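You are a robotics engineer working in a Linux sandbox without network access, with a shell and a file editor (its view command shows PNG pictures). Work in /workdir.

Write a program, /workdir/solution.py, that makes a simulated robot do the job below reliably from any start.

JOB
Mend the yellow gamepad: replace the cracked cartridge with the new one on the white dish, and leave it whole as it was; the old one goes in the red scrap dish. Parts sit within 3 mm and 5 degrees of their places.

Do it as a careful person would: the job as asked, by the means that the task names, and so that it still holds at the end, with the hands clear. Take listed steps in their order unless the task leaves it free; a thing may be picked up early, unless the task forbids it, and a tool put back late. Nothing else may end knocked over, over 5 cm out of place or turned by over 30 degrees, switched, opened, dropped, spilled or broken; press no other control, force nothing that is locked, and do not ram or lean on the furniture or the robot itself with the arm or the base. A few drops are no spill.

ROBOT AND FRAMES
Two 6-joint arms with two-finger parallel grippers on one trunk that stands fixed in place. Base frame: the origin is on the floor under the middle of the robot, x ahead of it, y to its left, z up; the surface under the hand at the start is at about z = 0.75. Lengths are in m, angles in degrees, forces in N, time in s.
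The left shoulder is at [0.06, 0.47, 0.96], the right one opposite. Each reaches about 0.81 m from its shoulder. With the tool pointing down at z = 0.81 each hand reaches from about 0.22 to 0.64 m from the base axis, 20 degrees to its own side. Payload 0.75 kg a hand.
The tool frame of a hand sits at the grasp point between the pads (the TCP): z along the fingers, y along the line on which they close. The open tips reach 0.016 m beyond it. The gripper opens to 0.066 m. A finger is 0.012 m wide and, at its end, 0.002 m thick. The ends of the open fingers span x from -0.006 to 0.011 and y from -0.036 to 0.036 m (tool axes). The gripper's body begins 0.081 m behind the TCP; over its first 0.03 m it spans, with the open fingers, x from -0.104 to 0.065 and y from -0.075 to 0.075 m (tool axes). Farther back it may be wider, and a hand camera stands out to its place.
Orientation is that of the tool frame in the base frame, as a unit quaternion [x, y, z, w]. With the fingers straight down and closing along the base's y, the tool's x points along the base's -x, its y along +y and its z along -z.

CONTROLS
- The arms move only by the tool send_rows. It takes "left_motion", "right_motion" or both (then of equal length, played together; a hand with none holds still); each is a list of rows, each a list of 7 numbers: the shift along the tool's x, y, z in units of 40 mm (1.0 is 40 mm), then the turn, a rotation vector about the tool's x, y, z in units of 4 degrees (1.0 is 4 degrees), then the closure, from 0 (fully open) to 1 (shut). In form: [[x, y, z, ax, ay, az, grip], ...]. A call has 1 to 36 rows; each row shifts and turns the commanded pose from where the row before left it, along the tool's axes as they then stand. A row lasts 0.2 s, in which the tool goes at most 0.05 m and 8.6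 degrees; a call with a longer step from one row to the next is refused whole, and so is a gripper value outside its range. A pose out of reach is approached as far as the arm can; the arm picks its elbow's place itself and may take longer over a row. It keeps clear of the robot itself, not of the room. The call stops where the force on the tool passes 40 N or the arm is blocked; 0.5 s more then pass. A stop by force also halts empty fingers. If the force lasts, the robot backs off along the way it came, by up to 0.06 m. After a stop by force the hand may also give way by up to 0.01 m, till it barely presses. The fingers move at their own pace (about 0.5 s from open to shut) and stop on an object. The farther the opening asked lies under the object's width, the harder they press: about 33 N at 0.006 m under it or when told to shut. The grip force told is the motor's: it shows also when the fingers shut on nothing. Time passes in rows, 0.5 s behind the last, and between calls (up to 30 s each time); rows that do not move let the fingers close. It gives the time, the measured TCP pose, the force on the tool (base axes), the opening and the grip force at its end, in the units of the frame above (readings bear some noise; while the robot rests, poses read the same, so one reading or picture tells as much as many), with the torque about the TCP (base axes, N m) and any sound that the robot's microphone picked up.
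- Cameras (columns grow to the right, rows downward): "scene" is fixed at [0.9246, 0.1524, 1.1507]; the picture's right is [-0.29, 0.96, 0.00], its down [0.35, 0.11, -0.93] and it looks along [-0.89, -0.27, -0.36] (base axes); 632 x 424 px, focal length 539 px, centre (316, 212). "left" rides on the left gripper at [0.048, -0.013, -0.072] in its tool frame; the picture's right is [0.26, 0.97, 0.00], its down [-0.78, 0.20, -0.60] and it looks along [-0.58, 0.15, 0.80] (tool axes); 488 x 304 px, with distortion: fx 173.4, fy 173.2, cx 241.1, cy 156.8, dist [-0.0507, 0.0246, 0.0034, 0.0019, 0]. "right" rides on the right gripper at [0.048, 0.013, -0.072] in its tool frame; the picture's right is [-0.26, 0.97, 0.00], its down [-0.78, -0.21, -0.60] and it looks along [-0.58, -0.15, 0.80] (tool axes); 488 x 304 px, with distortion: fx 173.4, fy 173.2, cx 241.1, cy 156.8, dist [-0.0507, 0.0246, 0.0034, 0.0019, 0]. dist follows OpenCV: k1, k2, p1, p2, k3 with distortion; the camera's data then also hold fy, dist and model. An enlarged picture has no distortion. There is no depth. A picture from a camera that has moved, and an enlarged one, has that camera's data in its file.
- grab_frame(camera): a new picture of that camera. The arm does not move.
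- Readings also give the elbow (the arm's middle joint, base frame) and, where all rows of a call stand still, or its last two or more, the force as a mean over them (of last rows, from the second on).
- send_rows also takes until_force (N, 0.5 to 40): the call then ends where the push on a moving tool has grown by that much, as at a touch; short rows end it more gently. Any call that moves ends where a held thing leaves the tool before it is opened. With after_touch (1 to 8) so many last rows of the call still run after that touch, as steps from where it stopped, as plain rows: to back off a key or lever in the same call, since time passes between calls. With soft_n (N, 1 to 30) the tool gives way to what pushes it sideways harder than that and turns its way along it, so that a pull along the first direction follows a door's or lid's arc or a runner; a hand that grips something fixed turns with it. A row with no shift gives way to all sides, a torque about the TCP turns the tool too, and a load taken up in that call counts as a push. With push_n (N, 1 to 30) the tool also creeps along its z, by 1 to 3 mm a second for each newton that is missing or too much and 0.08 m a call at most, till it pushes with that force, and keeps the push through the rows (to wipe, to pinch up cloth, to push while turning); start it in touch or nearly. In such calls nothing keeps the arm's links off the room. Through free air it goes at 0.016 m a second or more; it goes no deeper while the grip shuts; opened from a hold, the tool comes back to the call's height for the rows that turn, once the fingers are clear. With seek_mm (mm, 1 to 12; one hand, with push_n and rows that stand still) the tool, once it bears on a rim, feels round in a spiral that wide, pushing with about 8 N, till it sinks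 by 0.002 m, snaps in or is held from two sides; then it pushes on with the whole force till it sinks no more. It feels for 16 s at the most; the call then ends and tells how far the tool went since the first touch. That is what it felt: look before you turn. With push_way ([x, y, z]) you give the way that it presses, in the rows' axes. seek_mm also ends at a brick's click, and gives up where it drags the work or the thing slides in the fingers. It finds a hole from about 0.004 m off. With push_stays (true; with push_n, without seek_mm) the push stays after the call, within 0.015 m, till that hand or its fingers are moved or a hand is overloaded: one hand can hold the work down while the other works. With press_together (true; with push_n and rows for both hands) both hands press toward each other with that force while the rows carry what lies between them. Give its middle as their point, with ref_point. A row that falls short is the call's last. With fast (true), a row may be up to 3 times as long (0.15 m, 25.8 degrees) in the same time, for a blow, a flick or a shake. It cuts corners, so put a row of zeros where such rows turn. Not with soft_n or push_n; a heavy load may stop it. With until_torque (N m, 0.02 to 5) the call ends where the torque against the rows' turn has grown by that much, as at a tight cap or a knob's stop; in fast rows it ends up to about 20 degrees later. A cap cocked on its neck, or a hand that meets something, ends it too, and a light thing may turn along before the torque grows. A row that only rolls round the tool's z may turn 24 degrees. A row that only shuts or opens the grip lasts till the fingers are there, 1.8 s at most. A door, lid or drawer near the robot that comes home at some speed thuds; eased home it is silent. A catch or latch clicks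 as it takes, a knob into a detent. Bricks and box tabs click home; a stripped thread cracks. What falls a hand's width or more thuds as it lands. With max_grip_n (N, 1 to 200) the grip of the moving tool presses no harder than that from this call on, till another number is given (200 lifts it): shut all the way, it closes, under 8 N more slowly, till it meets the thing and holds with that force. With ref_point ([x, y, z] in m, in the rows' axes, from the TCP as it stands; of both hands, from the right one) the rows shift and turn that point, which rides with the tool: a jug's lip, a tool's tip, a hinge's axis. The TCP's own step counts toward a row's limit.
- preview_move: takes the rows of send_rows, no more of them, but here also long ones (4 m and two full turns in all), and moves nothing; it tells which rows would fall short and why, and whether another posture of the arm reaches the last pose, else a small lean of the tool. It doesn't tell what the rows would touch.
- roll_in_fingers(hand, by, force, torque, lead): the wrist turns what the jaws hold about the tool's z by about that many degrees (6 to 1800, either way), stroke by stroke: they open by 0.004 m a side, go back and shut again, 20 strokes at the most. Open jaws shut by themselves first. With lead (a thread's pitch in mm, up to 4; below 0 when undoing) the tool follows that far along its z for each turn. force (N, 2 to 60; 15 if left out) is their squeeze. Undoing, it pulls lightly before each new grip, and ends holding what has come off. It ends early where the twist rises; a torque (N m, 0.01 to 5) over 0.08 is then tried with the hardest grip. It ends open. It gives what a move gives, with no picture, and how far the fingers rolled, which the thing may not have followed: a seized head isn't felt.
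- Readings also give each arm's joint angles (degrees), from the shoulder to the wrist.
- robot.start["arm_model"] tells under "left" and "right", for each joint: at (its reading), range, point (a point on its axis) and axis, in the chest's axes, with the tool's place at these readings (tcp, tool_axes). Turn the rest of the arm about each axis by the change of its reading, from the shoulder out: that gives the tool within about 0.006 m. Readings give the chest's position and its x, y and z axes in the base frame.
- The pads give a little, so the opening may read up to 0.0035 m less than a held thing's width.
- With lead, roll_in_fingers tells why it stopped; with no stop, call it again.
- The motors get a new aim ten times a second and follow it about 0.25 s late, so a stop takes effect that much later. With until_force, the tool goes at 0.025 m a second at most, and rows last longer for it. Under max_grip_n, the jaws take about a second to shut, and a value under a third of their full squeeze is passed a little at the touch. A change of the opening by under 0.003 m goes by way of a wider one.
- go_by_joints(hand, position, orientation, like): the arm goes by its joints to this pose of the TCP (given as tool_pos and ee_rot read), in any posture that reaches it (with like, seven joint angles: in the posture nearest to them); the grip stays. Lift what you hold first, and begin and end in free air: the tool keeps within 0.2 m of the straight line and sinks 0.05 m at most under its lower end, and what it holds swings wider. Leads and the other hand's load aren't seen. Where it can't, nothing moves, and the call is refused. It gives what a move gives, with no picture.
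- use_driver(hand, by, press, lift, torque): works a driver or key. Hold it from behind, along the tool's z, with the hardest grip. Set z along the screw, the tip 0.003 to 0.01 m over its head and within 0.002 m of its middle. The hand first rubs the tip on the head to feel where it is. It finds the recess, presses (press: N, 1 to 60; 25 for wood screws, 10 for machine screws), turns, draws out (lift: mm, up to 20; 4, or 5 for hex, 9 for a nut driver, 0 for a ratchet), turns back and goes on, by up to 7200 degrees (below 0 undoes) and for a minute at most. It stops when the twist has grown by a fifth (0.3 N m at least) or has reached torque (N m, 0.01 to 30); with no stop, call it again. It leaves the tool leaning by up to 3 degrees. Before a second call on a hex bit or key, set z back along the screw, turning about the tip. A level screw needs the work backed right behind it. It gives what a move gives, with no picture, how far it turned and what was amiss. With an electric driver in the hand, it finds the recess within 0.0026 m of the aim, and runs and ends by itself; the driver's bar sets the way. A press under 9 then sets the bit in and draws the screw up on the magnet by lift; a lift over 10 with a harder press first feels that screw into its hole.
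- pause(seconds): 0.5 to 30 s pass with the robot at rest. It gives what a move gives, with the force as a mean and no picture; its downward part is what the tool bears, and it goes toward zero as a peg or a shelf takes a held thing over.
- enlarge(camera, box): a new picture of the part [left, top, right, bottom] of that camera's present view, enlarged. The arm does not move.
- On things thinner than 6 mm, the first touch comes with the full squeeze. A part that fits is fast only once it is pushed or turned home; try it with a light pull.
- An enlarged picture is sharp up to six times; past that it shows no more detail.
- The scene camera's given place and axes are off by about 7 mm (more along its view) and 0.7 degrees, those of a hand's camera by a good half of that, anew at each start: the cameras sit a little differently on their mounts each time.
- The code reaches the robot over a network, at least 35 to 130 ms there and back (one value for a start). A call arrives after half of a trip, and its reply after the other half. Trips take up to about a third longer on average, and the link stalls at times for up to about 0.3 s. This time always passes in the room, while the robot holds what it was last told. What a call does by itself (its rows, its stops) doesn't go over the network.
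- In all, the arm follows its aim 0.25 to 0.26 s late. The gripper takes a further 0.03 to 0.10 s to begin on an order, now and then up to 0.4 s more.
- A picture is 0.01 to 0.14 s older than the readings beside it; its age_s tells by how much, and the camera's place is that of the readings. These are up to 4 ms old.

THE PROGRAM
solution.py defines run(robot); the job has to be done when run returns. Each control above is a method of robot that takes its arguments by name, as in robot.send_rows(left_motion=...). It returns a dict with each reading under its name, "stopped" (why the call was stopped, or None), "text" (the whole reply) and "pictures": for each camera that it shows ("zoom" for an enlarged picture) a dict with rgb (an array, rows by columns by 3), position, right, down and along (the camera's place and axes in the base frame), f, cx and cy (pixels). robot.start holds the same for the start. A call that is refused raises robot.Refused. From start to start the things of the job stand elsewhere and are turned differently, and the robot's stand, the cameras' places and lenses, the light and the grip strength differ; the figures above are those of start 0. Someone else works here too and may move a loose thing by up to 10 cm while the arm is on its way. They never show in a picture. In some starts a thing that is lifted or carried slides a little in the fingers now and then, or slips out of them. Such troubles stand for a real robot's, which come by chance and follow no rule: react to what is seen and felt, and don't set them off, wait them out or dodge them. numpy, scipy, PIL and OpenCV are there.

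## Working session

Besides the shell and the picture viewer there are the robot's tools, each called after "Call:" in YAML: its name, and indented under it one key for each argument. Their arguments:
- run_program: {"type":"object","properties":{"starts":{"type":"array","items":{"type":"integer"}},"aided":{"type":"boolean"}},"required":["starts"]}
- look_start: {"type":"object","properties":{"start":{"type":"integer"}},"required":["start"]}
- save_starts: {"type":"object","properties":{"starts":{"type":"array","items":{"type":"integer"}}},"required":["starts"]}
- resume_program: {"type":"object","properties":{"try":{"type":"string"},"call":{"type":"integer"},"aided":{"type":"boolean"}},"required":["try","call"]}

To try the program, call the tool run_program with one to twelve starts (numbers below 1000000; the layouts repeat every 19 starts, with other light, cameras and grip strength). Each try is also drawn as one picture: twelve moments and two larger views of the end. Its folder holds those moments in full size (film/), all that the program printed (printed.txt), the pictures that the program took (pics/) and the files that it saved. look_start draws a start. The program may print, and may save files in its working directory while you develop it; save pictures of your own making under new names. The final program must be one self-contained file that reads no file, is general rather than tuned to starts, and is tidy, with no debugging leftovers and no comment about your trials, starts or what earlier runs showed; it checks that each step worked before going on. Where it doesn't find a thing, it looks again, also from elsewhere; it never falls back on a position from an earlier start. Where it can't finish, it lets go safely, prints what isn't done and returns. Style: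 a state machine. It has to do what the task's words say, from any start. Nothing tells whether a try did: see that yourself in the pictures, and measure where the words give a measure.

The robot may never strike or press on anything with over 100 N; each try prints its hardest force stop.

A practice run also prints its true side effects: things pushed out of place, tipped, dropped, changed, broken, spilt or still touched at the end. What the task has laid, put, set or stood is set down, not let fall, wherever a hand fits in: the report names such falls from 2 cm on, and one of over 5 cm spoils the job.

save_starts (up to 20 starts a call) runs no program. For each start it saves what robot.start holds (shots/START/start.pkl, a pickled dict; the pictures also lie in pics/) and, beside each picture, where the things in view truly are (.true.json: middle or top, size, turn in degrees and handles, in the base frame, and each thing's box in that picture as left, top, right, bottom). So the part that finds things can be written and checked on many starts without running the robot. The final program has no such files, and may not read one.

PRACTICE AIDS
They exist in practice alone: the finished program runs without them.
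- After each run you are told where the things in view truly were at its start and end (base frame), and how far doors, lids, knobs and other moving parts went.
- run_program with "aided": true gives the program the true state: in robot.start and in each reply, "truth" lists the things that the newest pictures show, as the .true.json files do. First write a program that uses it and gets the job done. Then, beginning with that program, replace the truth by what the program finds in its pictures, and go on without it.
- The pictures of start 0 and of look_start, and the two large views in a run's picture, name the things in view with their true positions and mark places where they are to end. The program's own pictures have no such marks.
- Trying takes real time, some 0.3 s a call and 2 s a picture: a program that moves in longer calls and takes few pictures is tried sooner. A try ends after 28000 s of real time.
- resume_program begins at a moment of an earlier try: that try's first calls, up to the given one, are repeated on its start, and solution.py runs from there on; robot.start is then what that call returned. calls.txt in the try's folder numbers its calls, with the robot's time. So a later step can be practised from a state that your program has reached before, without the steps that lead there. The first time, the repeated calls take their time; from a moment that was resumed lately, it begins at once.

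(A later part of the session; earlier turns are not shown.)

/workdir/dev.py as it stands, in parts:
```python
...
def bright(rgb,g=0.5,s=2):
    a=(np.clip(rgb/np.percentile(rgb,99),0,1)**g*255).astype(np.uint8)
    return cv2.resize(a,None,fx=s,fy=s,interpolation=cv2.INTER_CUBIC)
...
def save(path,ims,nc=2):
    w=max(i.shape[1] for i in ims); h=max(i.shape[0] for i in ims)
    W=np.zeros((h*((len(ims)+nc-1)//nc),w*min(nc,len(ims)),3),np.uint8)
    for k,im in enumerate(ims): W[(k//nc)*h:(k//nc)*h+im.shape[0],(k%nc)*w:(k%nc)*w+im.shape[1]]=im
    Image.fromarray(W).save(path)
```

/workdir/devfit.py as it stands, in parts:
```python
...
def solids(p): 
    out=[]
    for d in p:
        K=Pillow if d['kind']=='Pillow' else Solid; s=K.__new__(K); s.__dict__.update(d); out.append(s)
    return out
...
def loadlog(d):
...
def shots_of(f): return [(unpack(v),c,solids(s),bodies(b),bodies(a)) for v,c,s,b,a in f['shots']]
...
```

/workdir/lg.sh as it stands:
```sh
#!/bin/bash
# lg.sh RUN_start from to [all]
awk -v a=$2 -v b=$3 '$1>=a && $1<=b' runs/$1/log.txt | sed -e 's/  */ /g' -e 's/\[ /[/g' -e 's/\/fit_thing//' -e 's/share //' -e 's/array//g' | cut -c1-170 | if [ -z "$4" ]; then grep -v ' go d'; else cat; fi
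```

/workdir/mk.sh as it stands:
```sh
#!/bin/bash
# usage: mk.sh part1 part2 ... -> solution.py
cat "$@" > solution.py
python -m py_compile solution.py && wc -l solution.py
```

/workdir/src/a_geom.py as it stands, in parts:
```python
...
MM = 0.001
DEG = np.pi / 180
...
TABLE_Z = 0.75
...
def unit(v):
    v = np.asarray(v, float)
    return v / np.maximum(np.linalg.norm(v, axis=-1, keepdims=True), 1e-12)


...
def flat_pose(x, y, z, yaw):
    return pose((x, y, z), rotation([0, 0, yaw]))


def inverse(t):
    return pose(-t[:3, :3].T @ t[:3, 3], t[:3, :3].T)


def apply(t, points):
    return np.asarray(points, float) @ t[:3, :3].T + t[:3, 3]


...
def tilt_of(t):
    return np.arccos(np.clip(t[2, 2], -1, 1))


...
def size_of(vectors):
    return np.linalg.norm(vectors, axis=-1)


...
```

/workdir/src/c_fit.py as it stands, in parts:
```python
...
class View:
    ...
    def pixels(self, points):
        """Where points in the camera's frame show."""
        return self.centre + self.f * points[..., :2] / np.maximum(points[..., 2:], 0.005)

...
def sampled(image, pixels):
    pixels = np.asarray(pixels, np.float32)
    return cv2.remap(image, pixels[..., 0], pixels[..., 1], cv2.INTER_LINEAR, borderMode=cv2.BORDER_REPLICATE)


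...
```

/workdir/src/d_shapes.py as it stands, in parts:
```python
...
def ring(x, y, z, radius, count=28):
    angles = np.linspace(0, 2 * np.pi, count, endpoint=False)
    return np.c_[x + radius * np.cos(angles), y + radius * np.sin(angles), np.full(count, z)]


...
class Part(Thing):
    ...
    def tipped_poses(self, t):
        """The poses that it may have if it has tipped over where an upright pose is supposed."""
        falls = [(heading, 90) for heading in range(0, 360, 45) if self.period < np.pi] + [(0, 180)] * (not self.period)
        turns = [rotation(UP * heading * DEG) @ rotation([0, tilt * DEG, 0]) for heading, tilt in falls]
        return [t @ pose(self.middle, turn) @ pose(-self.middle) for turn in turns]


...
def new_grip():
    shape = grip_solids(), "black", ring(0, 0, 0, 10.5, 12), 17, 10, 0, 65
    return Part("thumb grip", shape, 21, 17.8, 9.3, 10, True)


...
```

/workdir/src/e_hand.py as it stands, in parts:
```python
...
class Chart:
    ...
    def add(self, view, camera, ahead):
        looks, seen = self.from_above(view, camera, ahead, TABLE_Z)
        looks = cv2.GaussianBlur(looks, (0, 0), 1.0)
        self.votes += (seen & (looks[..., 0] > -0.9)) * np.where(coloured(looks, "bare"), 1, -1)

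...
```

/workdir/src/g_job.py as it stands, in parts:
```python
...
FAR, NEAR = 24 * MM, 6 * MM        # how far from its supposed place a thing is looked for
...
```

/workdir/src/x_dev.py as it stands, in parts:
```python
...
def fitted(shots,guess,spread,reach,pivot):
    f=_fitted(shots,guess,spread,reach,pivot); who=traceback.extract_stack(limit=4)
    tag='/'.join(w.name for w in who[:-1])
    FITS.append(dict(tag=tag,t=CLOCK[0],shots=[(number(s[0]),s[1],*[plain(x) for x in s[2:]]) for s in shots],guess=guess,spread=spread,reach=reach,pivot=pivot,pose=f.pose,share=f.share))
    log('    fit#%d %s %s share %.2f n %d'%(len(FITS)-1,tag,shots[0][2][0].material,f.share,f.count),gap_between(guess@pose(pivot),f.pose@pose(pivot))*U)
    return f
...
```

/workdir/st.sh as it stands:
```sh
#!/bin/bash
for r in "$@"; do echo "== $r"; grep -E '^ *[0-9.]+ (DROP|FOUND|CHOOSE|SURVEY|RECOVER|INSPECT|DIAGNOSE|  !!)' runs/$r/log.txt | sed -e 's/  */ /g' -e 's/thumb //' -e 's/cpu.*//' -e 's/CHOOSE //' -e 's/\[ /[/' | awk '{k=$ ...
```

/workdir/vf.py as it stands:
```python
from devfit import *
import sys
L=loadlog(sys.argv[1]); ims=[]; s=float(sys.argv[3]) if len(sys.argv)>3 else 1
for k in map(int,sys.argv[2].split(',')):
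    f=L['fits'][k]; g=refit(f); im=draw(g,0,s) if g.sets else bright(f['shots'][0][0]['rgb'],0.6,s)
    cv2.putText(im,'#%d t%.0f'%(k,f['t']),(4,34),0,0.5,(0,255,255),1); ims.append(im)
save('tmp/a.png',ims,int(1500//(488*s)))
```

```bash
cd /workdir && ./mk.sh src/[a-g]_*.py && N=60 ./st.sh 045_start201 045_start203 045_start204
```

```text
1705 solution.py
== 045_start201
 0.0 SURVEY 
 40.6 grip TABLE right turn 180 lean 20 to [390. -230. 750.] -82 helper 
 91.8 DROP grip at 0.12 in pad frame [299.7 20.3 41.2]
 91.8 !! Trouble dropped
 91.8 RECOVER grip right
 95.0 SURVEY grip right
 104.1 FOUND grip TABLE [299.9 24.4 -0.7] tilt 1
 131.0 grip TABLE right turn 180 lean 28 to [350. -130. 750.] -83 helper 
 183.9 DROP grip at 0.87 in pad frame [171.9 4.3 42.3]
 183.9 !! Trouble dropped
 183.9 RECOVER grip right
 186.9 SURVEY grip right
 192.9 FOUND grip TABLE [172.6 -8.8 -1.7] tilt 1
 219.3 cover TABLE right turn 180 lean 28 to [370. -230. 750.] -83 helper 
 275.7 DIAGNOSE cracked cartridge right
 287.8 cracked cartridge DISH left turn 90 lean 20 to [516. 69.5 754. ] -105 
 345.5 new cartridge PAD right turn 0 lean 28 to [388.4 14.2 769.5] 6 
 385.8 DROP new cartridge at 0.98 in pad frame [20. 1.2 59.1]
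 385.8 !! Trouble dropped
 385.8 RECOVER new cartridge right
 388.8 SURVEY new cartridge right
 402.4 FOUND new cartridge ASTRAY [-14.1 -1.9 9.4] tilt 86
 425.3 new cartridge TABLE right turn 179 lean -66 to [450. -190. 754.1] -52 
 429.8 !! Moved 
 443.7 new cartridge PAD left turn 90 lean 28 to [385.2 11.6 769.5] -83 
 496.0 cover PAD right turn 180 lean 28 to [382.8 33.5 776.5] -83 
 499.9 !! Moved 
 499.9 cover PAD right turn 180 lean 28 to [382.8 33.5 776.5] -83 
 519.6 DROP cover at 0.52 in pad frame [83.6 -19.6 60.9]
 519.6 !! Trouble dropped
 519.6 RECOVER cover right
 522.7 SURVEY cover right
 629.6 !! Trouble the cover is nowhere to be seen
 629.6 RECOVER cover right
 629.6 SURVEY cover right
 748.2 !! Trouble the cover is nowhere to be seen
 748.2 RECOVER cover right
 748.2 SURVEY cover right
 858.6 !! Trouble the cover is nowhere to be seen
 858.6 RECOVER cover right
 858.6 SURVEY cover right
 973.0 !! Trouble the cover is nowhere to be seen
 973.0 RECOVER cover right
 973.0 SURVEY cover right
 989.6 FOUND cover TABLE [99.4 -80.9 0.8] tilt 0
1011.4 cover PAD right turn 180 lean 28 to [384.7 33.1 776.5] -83 
1015.5 !! Moved 
1015.5 cover PAD right turn 180 lean 35 to [384.7 33.1 776.5] -83 
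1022.4 !! Trouble the cover is not in sight
1022.4 RECOVER cover right
1031.8 SURVEY cover right
1142.9 !! Trouble the cover is nowhere to be seen
1142.9 RECOVER cover right
1142.9 SURVEY cover right
1263.7 !! Trouble the cover is nowhere to be seen
1263.7 RECOVER cover right
1263.7 SURVEY cover right
1380.7 !! Trouble the cover is nowhere to be seen
1380.7 RECOVER cover right
== 045_start203
 0.0 SURVEY 
 42.5 grip TABLE right turn 180 lean 20 to [470. -110. 750.] -116 helper 
 145.7 DROP grip at 0.12 in pad frame [5.9 14.8 61.7]
 145.7 !! Trouble dropped
 145.7 RECOVER grip right
 148.8 SURVEY grip right
 199.9 FOUND grip TABLE [50. 140.2 0.3] tilt 0
 213.0 cover TABLE right turn 180 lean 20 to [350. -230. 750.] -86 helper 
 272.6 DIAGNOSE cracked cartridge right
 276.5 cracked cartridge DISH right turn 180 lean 28 to [465.7 -25.3 754. ] -90 
 314.6 new cartridge PAD right turn 0 lean 20 to [333.7 -88.5 769.5] 3 
 345.2 DROP new cartridge at 0.15 in pad frame [32.2 62.5 57.3]
 345.2 !! Trouble dropped
 345.2 RECOVER new cartridge right
 348.3 SURVEY new cartridge right
 364.1 FOUND new cartridge TABLE [-10.7 -2.8 9.2] tilt 2
 388.9 new cartridge PAD right turn 180 lean 10 to [330.8 -87.6 769.5] 4 
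 426.7 cover PAD right turn 180 lean 20 to [329.2 -65.7 776.5] -85 
 435.1 !! Moved 
 435.1 cover PAD right turn 180 lean 28 to [329.2 -65.7 776.5] -85 
 487.6 grip PAD right turn -90 lean 10 to [330.8 -87.6 787.5] -85 
 507.7 DROP grip at 0.29 in pad frame [9.8 40.1 68.1]
 507.7 !! Trouble dropped
 507.7 RECOVER grip right
 510.8 SURVEY grip right
 516.2 FOUND grip ASTRAY [-11.9 76.6 9.4] tilt 89
 550.8 grip TABLE right turn -179 lean -79 to [330. -330. 754.3] 166 
 589.2 SURVEY grip right
 599.9 FOUND grip TABLE [240.9 25.7 1.3] tilt 2
 622.0 grip PAD right turn 59 lean 20 to [329.9 -91.6 787.5] -86 
 680.2 DROP grip at 0.09 in pad frame [42. 127.8 42.6]
 680.2 !! Trouble dropped
 680.2 RECOVER grip right
 683.4 SURVEY grip right
 698.4 FOUND grip ASTRAY [12.5 2.9 59.1] tilt 91
 719.2 grip TABLE right turn 179 lean -81 to [410. -290. 754.6] 84 
 729.4 !! Moved 
 729.4 grip PAD right turn 74 lean 19 to [324.4 -51.6 787.5] -86 
 769.5 INSPECT grip right
== 045_start204
 0.0 SURVEY 
 41.4 grip TABLE right turn 180 lean 20 to [490. -250. 750.] -89 helper 
 89.0 DROP grip at 0.81 in pad frame [215. 119.8 66.8]
 89.0 !! Trouble dropped
 89.0 RECOVER grip right
 92.0 SURVEY grip right
 111.7 FOUND grip TABLE [221.2 118.9 -0.7] tilt 0
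 124.5 grip TABLE right turn 180 lean 28 to [410. -290. 750.] -88 helper 
 174.9 cover TABLE right turn 180 lean 20 to [370. -210. 750.] -88 helper 
 223.1 DROP cover at 0.40 in pad frame [87.6 8.8 58.5]
 223.1 !! Trouble dropped
 223.1 RECOVER cover right
 226.0 SURVEY cover right
 232.2 FOUND cover ASTRAY [89. 16.4 14.9] tilt 22
 256.8 cover TABLE right turn 180 lean 20 to [370. -210. 750.] -84 
 260.2 !! Moved 
 260.2 cover TABLE right turn 0 lean 20 to [470. -350. 750.] -90 
 293.6 !! Trouble something is in the right hand's way
 293.6 RECOVER cover right
 296.4 SURVEY cover right
 335.1 cover TABLE right turn 0 lean 20 to [370. -230. 750.] -87 
 349.1 DIAGNOSE cracked cartridge right
 366.6 cracked cartridge DISH left turn 0 lean 35 to [514.3 16.8 754. ] -75 
 406.1 new cartridge PAD right turn -90 lean 28 to [399.6 -58.4 769.5] 92 
 427.9 !! Trouble the new cartridge is not well in the fingers
 427.9 RECOVER new cartridge right
 429.3 !! Trouble the right arm stopped: stopped in row 1 (right hand): the held thing left the tool; the commanded pose is now the measured one
 429.3 RECOVER new cartridge right
 432.1 SURVEY new cartridge right
 446.4 FOUND new cartridge TABLE [10. -46.1 -1. ] tilt 1
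 468.3 new cartridge PAD right turn -90 lean 28 to [396.1 -54.2 769.5] 91 
 510.0 cover PAD right turn 180 lean 35 to [395.3 -32.2 776.5] -88 
 556.0 grip PAD right turn -135 lean 20 to [396.1 -54.2 787.5] -88 
 575.1 DROP grip at 0.46 in pad frame [150.8 5.1 43.9]
 575.1 !! Trouble dropped
 575.1 RECOVER grip right
 578.0 SURVEY grip right
 583.9 FOUND grip TABLE [147.8 0.4 -0.6] tilt 1
 608.8 grip PAD right turn 180 lean 10 to [398. -56.5 787.5] -87 
 662.6 DROP grip at 0.21 in pad frame [165. 96.2 44.1]
 662.6 !! Trouble dropped
 662.6 RECOVER grip right
 665.5 SURVEY grip right
 700.4 FOUND grip TABLE [171.6 94.6 -1. ] tilt 0
 708.4 grip PAD right turn 165 lean 20 to [394.8 -14.3 787.5] -88 
 740.6 INSPECT grip right
```

```bash
cd /workdir && ./lg.sh 045_start201 522 545 | grep -E 'likely cover|grey' | head -30; ./lg.sh 045_start201 985 1023 | grep -E 'grey|FOUND|!!' | tail -24;  ./lg.sh 045_start203 348 365 | grep -E 'likely new|FOUND|teal 0.[6-9]' | head -30; ./lg.sh 045_start204 420 432 all
```

```text
 529.1 likely cover [([390., 98., 165.]), ([400., 20., 97.]), ([328., -70., 135.])]
 529.1 likely cover [([402., 88., 68.]), ([402., 15., 172.]), ([352., -35., 172.])]
 529.1 fit#414 survey/search grey 0.14 n 14 [14.3 2.6 -3.7 2.3 0.6 3.1]
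 529.1 fit#415 survey/search grey 0.14 n 13 [4.3 -5.2 -4.2 6. 0. -4.2]
 529.1 fit#416 survey/search grey 0.07 n 8 [-3. 7. 1.6 0.1 0.2 5.9]
 529.1 fit#417 survey/search grey 0.12 n 12 [20.9 -10.7 -2.6 2. -0.2 -8.5]
 529.1 fit#418 survey/search grey 0.12 n 11 [-27.4 -0.4 -5.6 0.6 -3.6 3.8]
 529.1 fit#419 survey/search grey 0.12 n 12 [-29. 5.1 -0.8 -0.4 -1.4 -1. ]
 529.1 fit#420 survey/search grey 0.42 n 40 [-0.9 -9.1 -5. 4.4 1.5 1.4]
 529.1 fit#421 survey/search grey 0.22 n 21 [2.6 -7.7 -1.9 5.2 7.9 -4.2]
 529.1 fit#422 survey/search grey 0.16 n 15 [3.3 -2.6 -2.3 1.3 -3.6 1.1]
 529.1 fit#423 survey/search grey 0.22 n 21 [8.5 -5.7 0.7 4.7 11.5 -6.2]
 529.1 fit#424 survey/search grey 0.21 n 19 [-11.5 -9. -1.2 6. -5.2 -4. ]
 529.1 fit#425 survey/search grey 0.20 n 18 [-16.2 -11.4 0.8 5.9 2.6 -8.9]
 529.1 fit#426 survey/search grey 0.68 n 71 [2.6 -5.9 0.4 0.9 -0.4 8.9]
 529.1 fit#427 survey/search grey 0.23 n 22 [6.8 3. -0.5 2.2 -6.5 -0.2]
 529.1 fit#428 survey/search grey 0.68 n 71 [2.5 -6.3 0.1 0.9 -0.4 -5.9]
 529.1 fit#429 survey/search grey 0.33 n 27 [-10.4 6.6 -4. 4.8 -6. -1.7]
 529.1 fit#430 survey/search grey 0.34 n 30 [-0.6 -12.4 -6.5 7.2 -11.5 0.1]
 529.1 fit#431 survey/search grey 0.21 n 19 [-8.3 3.4 -5.9 -0.1 -5.5 7. ]
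 529.1 fit#432 survey/search grey 0.24 n 24 [-2.3 -9. -1.8 1.7 -0.3 -2.4]
 529.1 fit#433 survey/search grey 0.22 n 22 [1.9 -9.9 -0.4 4.5 2.3 1.1]
 529.1 fit#434 survey/search grey 0.16 n 17 [-2.2 -29.4 1.7 7.8 0.1 -5.5]
 529.1 fit#435 survey/search grey 0.20 n 21 [4.3 -17.1 -4.7 13.8 -3.5 9.4]
 529.1 fit#436 survey/search grey 0.20 n 24 [-6.8 -23.8 3.2 0. 0. 2.5]
 529.1 fit#437 survey/search grey 0.14 n 13 [-3.1 -28.4 3. 7.3 0.5 -0.4]
 529.1 fit#438 survey/search grey 0.25 n 23 [21.7 -11. -12. -0.9 -13.6 15.8]
 529.1 fit#439 survey/search grey 0.25 n 22 [15.5 -9.3 -4.8 9.6 2.7 -0.8]
 529.1 fit#440 survey/search grey 0.23 n 23 [23. -7. -14.9 8.6 2.1 0.4]
 529.1 fit#441 survey/search grey 0.26 n 24 [12.2 -11. -4.1 9.9 4.9 -3.4]
1022.4 fit#2008 look/search grey 0.13 n 16 [22.9 -6.9 -0.1 -0. 0. -2.4]
1022.4 fit#2009 look/search grey 0.14 n 19 [16.9 -8.5 -5.5 0. -0. -3.5]
1022.4 fit#2010 look/search grey 0.12 n 17 [-5.1 -13.7 0.8 -0. -0. 1.2]
1022.4 fit#2011 look/search grey 0.20 n 27 [11.7 -4.8 -5.3 0. -0. -0.9]
1022.4 fit#2012 look/search grey 0.15 n 18 [12.8 7.3 -3.5 -0. -0. 3.5]
1022.4 fit#2013 look/search grey 0.55 n 55 [3.6 -5.1 -0.6 -0. 0. 6.8]
1022.4 fit#2014 look/search grey 0.19 n 19 [12.7 9.8 -0.3 -0. -0. -5.9]
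1022.4 fit#2015 look/search grey 0.55 n 55 [3.6 -5.1 -0.7 -0. 0. -8.2]
1022.4 fit#2016 look/search grey 0.20 n 19 [-8.2 7.5 -3.8 0. 0. 0.7]
1022.4 fit#2017 look/search grey 0.25 n 26 [2.6 0.2 -1. 0. 0. -8.6]
1022.4 fit#2018 look/search grey 0.26 n 23 [-4.9 9.2 -1.1 0. -0. 2.8]
1022.4 fit#2019 look/search grey 0.06 n 5 [11.8 11.2 -1.4 -0. -0. -11.3]
1022.4 fit#2020 look/search grey 0.04 n 4 [12. 12.2 -1.1 -0. 0. 3.2]
1022.4 fit#2021 look/search grey 0.04 n 3 [15.7 15.1 -1.5 -0. -0. -5.6]
1022.4 fit#2022 look/search grey 0.04 n 3 [6.1 4.2 -0.5 -0. -0. -2.1]
1022.4 fit#2023 look/search grey 0.04 n 3 [6.9 6.7 -0.6 -0. 0. 1.8]
1022.4 fit#2024 look/search grey 0.05 n 4 [7.7 17.7 -1.1 -0. 0. 2. ]
1022.4 fit#2025 look/search grey 0.07 n 5 [11.9 7.6 -1.1 0. 0. -1. ]
1022.4 fit#2026 look/search grey 0.04 n 3 [6.4 -9.6 0.6 0. -0. -2.5]
1022.4 fit#2027 look/search grey 0.04 n 3 [5. 16.6 -1.5 0. 0. 2.8]
1022.4 fit#2028 look/search grey 0.04 n 3 [1.5 -2.8 0.2 -0. -0. -0.7]
1022.4 fit#2029 look/search grey 0.04 n 3 [0.5 10. -0.8 0. 0. 1.7]
1022.4 fit#2030 look/search grey 0.05 n 4 [-4.3 0.4 -0.1 0. 0. 2.9]
1022.4 !! Trouble the cover is not in sight
 364.1 likely new cartridge [([380., -95., 0.]), ([310., -65., 0.])]
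 364.1 likely new cartridge [([312., -37., 0.])]
 364.1 fit#421 survey/search teal 0.87 n 57 [0.6 -5. -1.7 -0.5 0.2 -5. ]
 364.1 fit#422 survey/search teal 0.86 n 56 [0.6 -5.2 -1.8 -0.5 0.3 9.8]
 364.1 fit#423 survey/search teal 0.87 n 57 [0.6 -5. -1.6 -0.5 0. -19.9]
 364.1 fit#424 survey/search teal 0.86 n 56 [0.6 -5.3 -1.9 -0.5 0.4 24.6]
 364.1 fit#425 survey/search teal 0.87 n 57 [0.6 -4.9 -1.5 -0.5 -0.1 -34.7]
 364.1 fit#426 survey/search teal 0.86 n 56 [0.6 -5.5 -2. -0.4 0.4 39.5]
 364.1 fit#429 survey/search teal 0.60 n 38 [0.5 -10.2 -0.2 -6.3 -4.4 -0.2]
 364.1 fit#430 survey/search teal 0.60 n 36 [0.7 -8.1 1.7 -5.1 -5.1 -42.1]
 364.1 fit#435 survey/search teal 0.87 n 58 [2.5 11.5 9.6 -1.4 0.7 1.7]
 364.1 fit#436 survey/search teal 0.88 n 59 [2.4 11.1 9.2 -1.4 1. 16.5]
 364.1 fit#437 survey/search teal 0.87 n 57 [2.5 11.5 9.6 -1.5 0.4 -13. ]
 364.1 fit#438 survey/search teal 0.86 n 55 [2.5 11.2 9.3 -1.3 1.2 31.3]
 364.1 fit#439 survey/search teal 0.88 n 58 [2.5 11.3 9.4 -1.7 0.2 -27.7]
 364.1 fit#440 survey/search teal 0.86 n 51 [2.3 9.9 8.1 -2. -0.4 -41.4]
 364.1 fit#442 survey/search teal 0.60 n 22 [0.3 -1.3 3.2 -0.9 0.5 32. ]
 364.1 fit#449 survey/search teal 0.86 n 59 [2.1 -4.9 -6.6 -0.3 0. 1.9]
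 364.1 fit#450 survey/search teal 0.86 n 59 [2.1 -4.9 -6.6 -0.2 0.1 16.7]
 364.1 fit#451 survey/search teal 0.86 n 60 [2.2 -4.7 -6.4 -0.2 -0.1 -12.9]
 364.1 fit#452 survey/search teal 0.86 n 59 [2.1 -4.8 -6.6 -0.2 0.1 31.5]
 364.1 fit#453 survey/search teal 0.86 n 60 [2.2 -4.7 -6.4 -0.2 -0.2 -27.8]
 364.1 fit#454 survey/search teal 0.86 n 59 [2.2 -4.7 -6.5 -0.2 -0.3 -42.6]
 364.1 FOUND new cartridge TABLE [-10.7 -2.8 9.2] tilt 2
 421.6 r go d [1.5 0.8 -19.8] err [0.6 1.3 0.2] F [-0.4 0.3 -1.1] gap 33.9 w47
 421.6 fit#358 take/look teal 0.94 n 197 [0.3 0.8 0.4 -0. 0. 0.1]
 424.6 r GO d [0. 0. 12.] err [-0.8 -0.8 -1.3] F [-0.4 -0.6 -0.1] gap 21.2 w48
 424.6 fit#359 g/take/look_at_held teal 0.92 n 191 [0.2 -0.1 -0.2 -0.1 0. 0. ]
 424.6 CHOOSE new cartridge PAD right turn -89 lean 27 to [399.6 -58.4 769.5] 92 cpu 0.0
 424.6 SEAT new cartridge right
 427.9 r go d [-39.9 152.8 51.8] err [-0.1 -1. -1.2] F [-0.5 0.5 -0.1] gap 0.0 w45
 427.9 fit#360 seat/look yellow 0.95 n 206 [9.4 1.2 -4.6 -2.9 -0.3 -2. ]
 427.9 fit#361 measure/look yellow 0.97 n 254 [-0.1 0. -0.1 -0.1 -0.1 -0. ]
 427.9 !! Trouble the new cartridge is not well in the fingers
 427.9 RECOVER new cartridge right
 429.3 STOPPED stopped in row 1 (right hand): the held thing left the tool; the commanded pose is now the measured one gap 0.0
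 429.3 !! Trouble the right arm stopped: stopped in row 1 (right hand): the held thing left the tool; the commanded pose is now the measured one
 429.3 RECOVER new cartridge right
```

```bash
cd /workdir && python vf.py 045_start201 426,2013,420 1 && cp tmp/a.png tmp/b.png && python vf.py 045_start203 421,435,449 1 && python - <<'E'
import cv2,numpy as np
a=cv2.imread('/workdir/tmp/b.png'); b=cv2.imread('/workdir/tmp/a.png'); cv2.imwrite('/workdir/tmp/a.png',np.vstack([a,b]))
E
```

```text
(no output)
```

View /workdir/tmp/a.png

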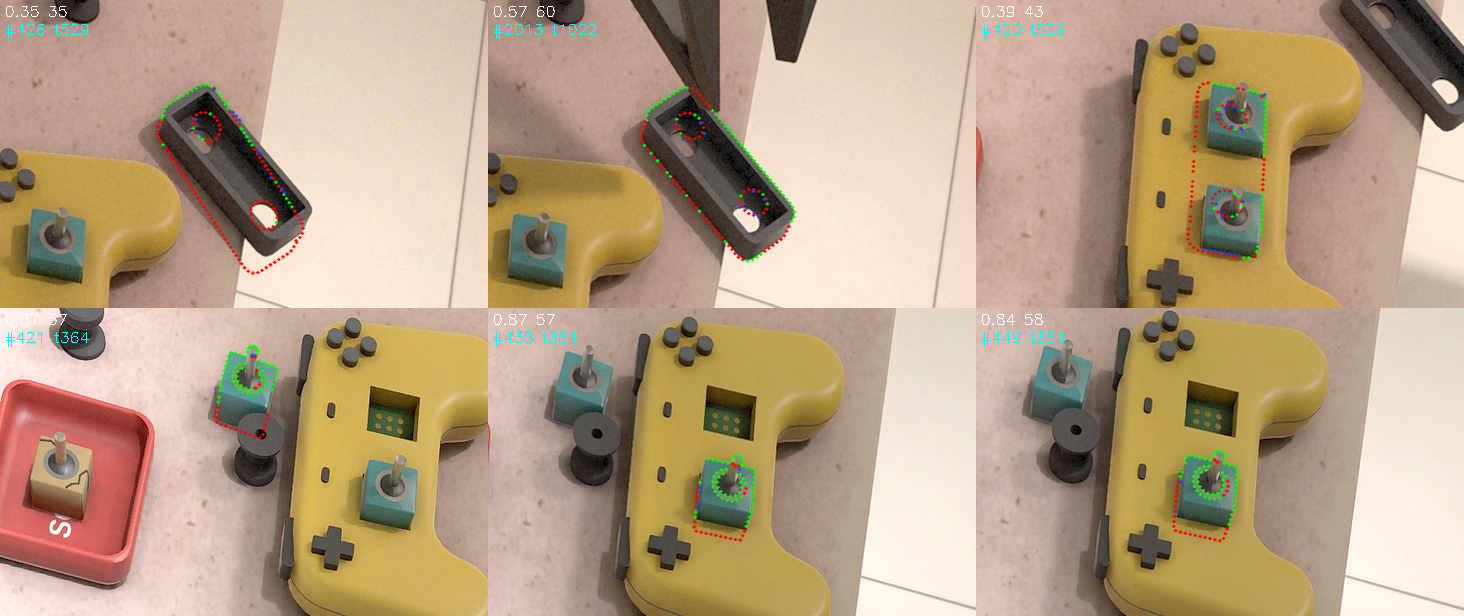

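```bash
cd /workdir && cat > t22.py <<'E'
from devfit import *
G=new_grip()
for run in ('045_start203','045_start204'):
  L=loadlog(run); seen=set()
  for k,f in enumerate(L['fits']):
    s=f['shots'][0][2]
    if len(s)==3 and s[0]['material']=='black' and f['share']>0.6 and 'fit_thing' in f['tag'] and tilt_of(f['pose'])<0.3 and f['pose'][2,3]<0.765 and id(f['shots'][0][0]) not in seen:
        seen.add(id(f['shots'][0][0])); v,c,_,b,ah=shots_of(f)[0]; out=[]
        g0=flat_pose(*f['pose'][:2,3],TABLE_Z,0)
        for st in (g0,G.tipped_poses(g0)[-1]):
            S=G.solids if (inverse(st)@c)[2,3]>0.01 else G.solids[::-1]
            g=fitted([(v,c,S,b,ah)],st,[0.02,0.02,0.01,0.1,0.1,1e-4],FAR,G.middle); out.append('%.2f/%d'%(g.share,g.count))
        d=c[:3,3]-f['pose'][:3,3]
        print(run[-3:],k,'t%.0f'%f['t'],f['tag'].split('/')[-2],(f['pose'][:2,3]*1000).round(),'dist %.0f off-vertical %.0f'%(size_of(d)*1e3,np.arccos(unit(d)[2])/DEG),'logged %.2f'%f['share'],out)
E
python t22.py
```

```text
203 26 t102 look [ 471. -109.] dist 147 off-vertical 4 logged 1.00 ['0.97/62', '0.93/62']
203 36 t154 search [371. -71.] dist 563 off-vertical 47 logged 0.80 ['0.81/34', '0.85/35']
203 322 t200 search [ 456. -114.] dist 493 off-vertical 38 logged 1.00 ['0.98/44', '0.73/33']
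203 478 t364 search [372. -68.] dist 474 off-vertical 35 logged 0.71 ['0.76/28', '0.89/34']
203 485 t383 search [ 457. -113.] dist 467 off-vertical 33 logged 1.00 ['1.00/42', '0.79/33']
203 545 t492 look [388. -64.] dist 163 off-vertical 10 logged 0.68 ['0.93/52', '0.97/57']
203 546 t495 look [389. -64.] dist 129 off-vertical 13 logged 0.61 ['0.88/65', '0.97/73']
203 549 t497 search [389. -64.] dist 108 off-vertical 15 logged 0.62 ['0.90/53', '0.93/56']
203 630 t544 search [ 456. -115.] dist 493 off-vertical 39 logged 1.00 ['1.00/44', '0.76/34']
203 666 t600 search [ 347. -309.] dist 384 off-vertical 5 logged 1.00 ['1.00/31', '1.00/36']
203 711 t617 search [ 457. -112.] dist 470 off-vertical 33 logged 1.00 ['1.00/42', '0.79/33']
203 713 t630 look [ 372. -307.] dist 164 off-vertical 4 logged 0.95 ['1.00/54', '0.94/51']
203 714 t632 look [ 373. -307.] dist 133 off-vertical 6 logged 0.96 ['1.00/70', '0.64/48']
203 715 t635 look [ 374. -307.] dist 110 off-vertical 8 logged 0.91 ['1.00/82', '0.77/61']
203 732 t666 look [ 476. -106.] dist 163 off-vertical 5 logged 1.00 ['0.98/53', '0.87/48']
203 733 t668 look [ 476. -105.] dist 136 off-vertical 6 logged 1.00 ['0.99/69', '0.78/56']
203 734 t673 look [ 476. -105.] dist 111 off-vertical 7 logged 1.00 ['1.00/80', '0.64/54']
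203 811 t729 search [ 456. -101.] dist 249 off-vertical 33 logged 1.00 ['1.00/66', '0.72/48']
203 872 t741 look [ 455. -104.] dist 160 off-vertical 6 logged 0.98 ['1.00/56', '1.00/54']
203 873 t744 look [ 455. -104.] dist 133 off-vertical 6 logged 0.99 ['0.99/69', '0.71/51']
203 874 t747 look [ 456. -104.] dist 113 off-vertical 8 logged 1.00 ['1.00/81', '0.66/56']
204 141 t112 search [ 508. -256.] dist 421 off-vertical 21 logged 1.00 ['1.00/45', '0.70/32']
204 190 t175 look [ 409. -289.] dist 151 off-vertical 5 logged 0.93 ['0.97/58', '1.00/70']
204 242 t232 search [ 395. -300.] dist 385 off-vertical 7 logged 1.00 ['1.00/35', '0.89/33']
204 283 t252 search [ 507. -256.] dist 420 off-vertical 21 logged 1.00 ['1.00/45', '0.71/32']
204 336 t315 search [ 393. -305.] dist 427 off-vertical 24 logged 0.98 ['0.98/42', '0.74/32']
204 340 t328 search [ 506. -256.] dist 600 off-vertical 49 logged 1.00 ['1.00/52', '0.78/40']
204 414 t446 search [ 393. -298.] dist 392 off-vertical 5 logged 1.00 ['1.00/31', '1.00/36']
204 424 t462 search [ 504. -253.] dist 419 off-vertical 20 logged 1.00 ['1.00/46', '0.73/33']
204 461 t561 look [ 413. -296.] dist 155 off-vertical 5 logged 0.95 ['1.00/58', '0.86/49']
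204 462 t563 look [ 414. -296.] dist 129 off-vertical 7 logged 0.84 ['0.99/71', '0.68/50']
204 463 t566 look [ 415. -296.] dist 107 off-vertical 8 logged 0.81 ['1.00/82', '0.60/52']
204 528 t584 search [ 388. -184.] dist 418 off-vertical 22 logged 1.00 ['1.00/37', '0.79/30']
204 597 t603 search [ 507. -256.] dist 421 off-vertical 21 logged 0.98 ['1.00/45', '0.73/33']
204 598 t612 look [ 403. -188.] dist 152 off-vertical 11 logged 0.98 ['1.00/60', '0.80/49']
204 599 t614 look [ 403. -188.] dist 127 off-vertical 12 logged 0.93 ['1.00/73', '0.80/59']
204 600 t618 look [ 404. -189.] dist 104 off-vertical 15 logged 0.84 ['1.00/86', '0.77/68']
204 615 t648 look [ 526. -244.] dist 157 off-vertical 7 logged 1.00 ['0.98/56', '0.62/37']
204 616 t650 look [ 527. -243.] dist 129 off-vertical 6 logged 1.00 ['1.00/69', '0.82/59']
204 617 t654 look [ 528. -242.] dist 108 off-vertical 7 logged 0.98 ['1.00/80', '0.68/55']
204 744 t700 search [ 480. -209.] dist 531 off-vertical 42 logged 1.00 ['1.00/45', '0.78/35']
204 755 t700 search [385. -80.] dist 449 off-vertical 28 logged 1.00 ['0.94/16', '1.00/17']
204 778 t712 look [ 493. -203.] dist 156 off-vertical 6 logged 0.96 ['0.96/52', '0.98/58']
204 779 t714 look [ 494. -204.] dist 127 off-vertical 6 logged 0.82 ['1.00/70', '0.79/57']
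204 780 t717 look [ 494. -203.] dist 106 off-vertical 8 logged 0.81 ['1.00/81', '0.71/60']
```

```bash
cd /workdir && cat > t23.py <<'E'
from devfit import *
G=new_grip(); ims=[]
for run in ('045_start203','045_start204','045_start201'):
  L=loadlog(run); seen=set(); out=[]
  for k,f in enumerate(L['fits']):
    s=f['shots'][0][2]
    if len(s)==3 and s[0]['material']=='black' and f['share']>0.6 and 'fit_thing' in f['tag'] and tilt_of(f['pose'])<0.3 and f['pose'][2,3]<0.765 and id(f['shots'][0][0]) not in seen:
        seen.add(id(f['shots'][0][0])); v,c,_,b,ah=shots_of(f)[0]
        g0=flat_pose(*f['pose'][:2,3],TABLE_Z,0); r=[]
        for st,z in ((g0,16.8),(G.tipped_poses(g0)[-1],0)):
            S=G.solids if (inverse(st)@c)[2,3]>0.01 else G.solids[::-1]
            g=fitted([(v,c,S,b,ah)],st,[0.02,0.02,0.01,0.1,0.1,1e-4],FAR,G.middle)
            m=[np.median(sampled(v.looks,v.pixels(apply(inverse(c)@g.pose,ring(0,0,z,rr)*MM))[None])[...,0]) for rr in (1,5)]
            r.append(m[0]-m[1])
        out.append('%d:%.2f,%.2f'%(k,*r))
        if run[-3:]=='203' and k in (36,322,478,545,546,714):
            p=v.pixels(apply(inverse(c)@f['pose'],[0,0,.01])).astype(int); ims.append(bright(v.rgb[p[1]-55:p[1]+55,p[0]-55:p[0]+55],0.45,2))
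  print(run,' '.join(out))
save('tmp/a.png',ims,6)
E
python t23.py
```

```text
045_start203 26:0.01,0.02 36:-1.58,-2.12 322:0.03,-0.04 478:-1.14,-1.71 485:-0.00,-0.02 545:-1.14,-1.09 546:-1.11,-1.06 549:-1.04,-1.05 630:0.03,-0.02 666:-0.02,-0.00 711:-0.01,-0.02 713:-0.02,-0.00 714:-0.03,-0.03 715:-0.04,-0.05 732:-0.01,0.00 733:0.02,0.02 734:0.16,0.25 811:-0.00,-0.03 872:-0.02,-0.02 873:0.00,-0.02 874:-0.07,-0.10
045_start204 141:-0.08,-0.06 190:-0.01,-0.00 242:0.00,-0.05 283:-0.00,-0.03 336:0.03,0.04 340:-0.02,-0.04 414:-0.02,-0.02 424:-0.01,-0.00 461:-0.03,-0.00 462:-0.01,0.00 463:-0.04,-0.04 528:-0.01,-0.01 597:0.02,0.01 598:-0.00,-0.00 599:-0.12,-0.12 600:0.23,0.19 615:0.03,-0.01 616:0.01,-0.01 617:0.08,0.07 744:-0.02,-0.02 755:-0.00,-0.02 778:-0.02,0.02 779:-0.05,-0.01 780:-0.03,0.05
045_start201 45:0.05,0.02 167:0.03,-0.00 168:-0.02,-0.01 258:-0.01,-0.01 329:-0.01,-0.00 457:0.02,-0.03 458:0.01,-0.02 844:0.00,0.01 845:-0.02,-0.01 1235:-0.03,0.01 1274:-0.07,-0.04 1589:-0.06,0.00 1590:-0.07,-0.10 1965:-0.02,-0.06 1966:-0.03,-0.03 2077:0.01,-0.00 2078:0.04,0.00 2476:-0.01,0.01 2477:-0.00,0.02 2868:-0.02,-0.02 2869:-0.03,-0.05
```

View /workdir/tmp/a.png

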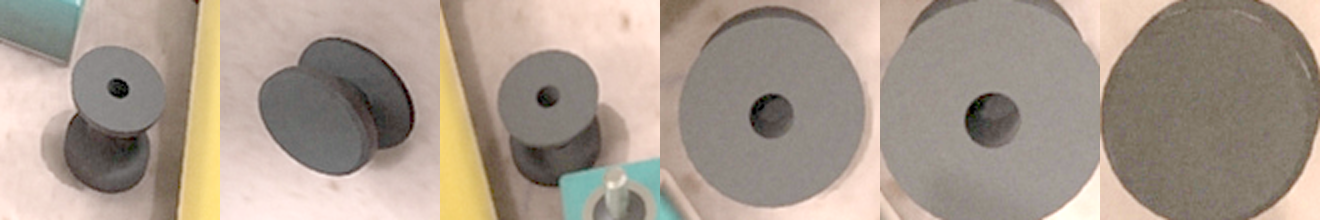

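```bash
cd /workdir && ./lg.sh 045_start204 256 297 all | grep -v 'search' | head -50
```

```text
 256.8 l go d [-18.3 192.5 -10. ] err [0.3 -0.8 2.8] F [0.6 0.4 -0.4] gap 65.8 w79
 256.8 CHOOSE cover TABLE right turn 180 lean 20 to [370. -210. 750.] -84 cpu 0.1
 256.8 TAKE cover right
 259.4 r go d [2.7 -16.3 -226.3] err [2.2 0.2 -0.5] F [0.9 0.5 -0.8] gap 65.8 w44
 260.2 fit#284 take/look grey 0.10 n 13 [8.7 20.7 -11.7 -1. -1.5 -1.5]
 260.2 likely cover [([405., -52., 135.]), ([372., -200., 90.]), ([272., -85., 120.])]
 260.2 likely cover [([410., -70., 135.])]
 260.2 !! Moved 
 260.2 CHOOSE cover TABLE right turn 0 lean 20 to [470. -350. 750.] -90 cpu 0.1
 260.2 TAKE cover right
 272.1 r go d [-47.5 -74.3 -11. ] err [0.2 0.6 -1.1] F [-0.3 -0.3 0. ] gap 41.8 w72
 272.9 fit#315 take/look grey 0.99 n 140 [12.6 -8. 10. -2.2 -0.8 -1.5]
 274.9 r go d [12.4 -9. -22.1] err [0.3 1.5 0.8] F [0. 0.2 0. ] gap 41.8 w70
 274.9 fit#316 take/look grey 0.99 n 187 [0.7 0.2 0.7 0. 0.5 0.1]
 276.5 r go d [0.3 -1.4 -4.2] err [0.2 1.3 1.6] F [-0.9 -2.1 0.2] gap 41.8 w70
 278.3 r go d [-0.2 -1.3 -19.6] err [-1.5 -0. 0.5] F [-2.3 -0.8 -0.1] gap 41.8 w68
 278.3 fit#317 take/look grey 0.97 n 184 [0.7 -0.1 0.2 0.1 0.2 0.1]
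 279.9 r go d [2.2 -0. -0.3] err [-0.7 1.4 -0. ] F [0. -0.3 -1.1] gap 41.8 w68
 281.4 r go d [0.7 -1.4 0. ] err [0.3 0.2 -0.2] F [2.4 2.4 -1.1] gap 41.8 w68
 284.9 r GO d [0. 0. 12.] err [-0.8 0.3 -2.3] F [1.7 1.8 -1.9] gap 29.0 w69
 284.9 fit#318 g/take/look_at_held grey 0.90 n 146 [0.8 -0. -0.5 -0. -0.3 0.1]
 284.9 CHOOSE cover TABLE right turn 0 lean 20 to [370. -210. 750.] -92 cpu 0.0
 284.9 LAY cover right
 287.5 r go d [-69.1 34.7 16.6] err [-2.6 -0.6 -1.4] F [-1.5 -0.8 -0.6] gap 29.0 w71
 287.5 ZONE False seen 0.89 light [-39.1 8.7 21.6] pink [-7.1 -1.4 0.8]
 289.5 r go d [56.4 -36.2 1.4] err [-0.4 -0.5 1. ] F [-0.1 -0.2 -0.1] gap 29.0 w69
 289.5 fit#319 g/lay/look_at_held grey 0.74 n 122 [-0.5 -0. -0. -0. 0.8 0.1]
 291.8 r go d [0.4 0.5 -32. ] err [0.8 0.6 5.1] F [-1.3 -0.8 7.7] gap 29.0 w67
 293.6 r GO d [-0.8 -0.6 -11.1] err [1.5 0.9 10.5] F [-3.7 -2.6 18.1] gap 29.0 w66
 293.6 !! Trouble something is in the right hand's way
 293.6 RECOVER cover right
 296.4 r GO d [0. 0. 30.] err [-0.5 -0.3 -2.3] F [2.1 1.8 -0.4] gap 29.0 w69
 296.4 SURVEY cover right
```

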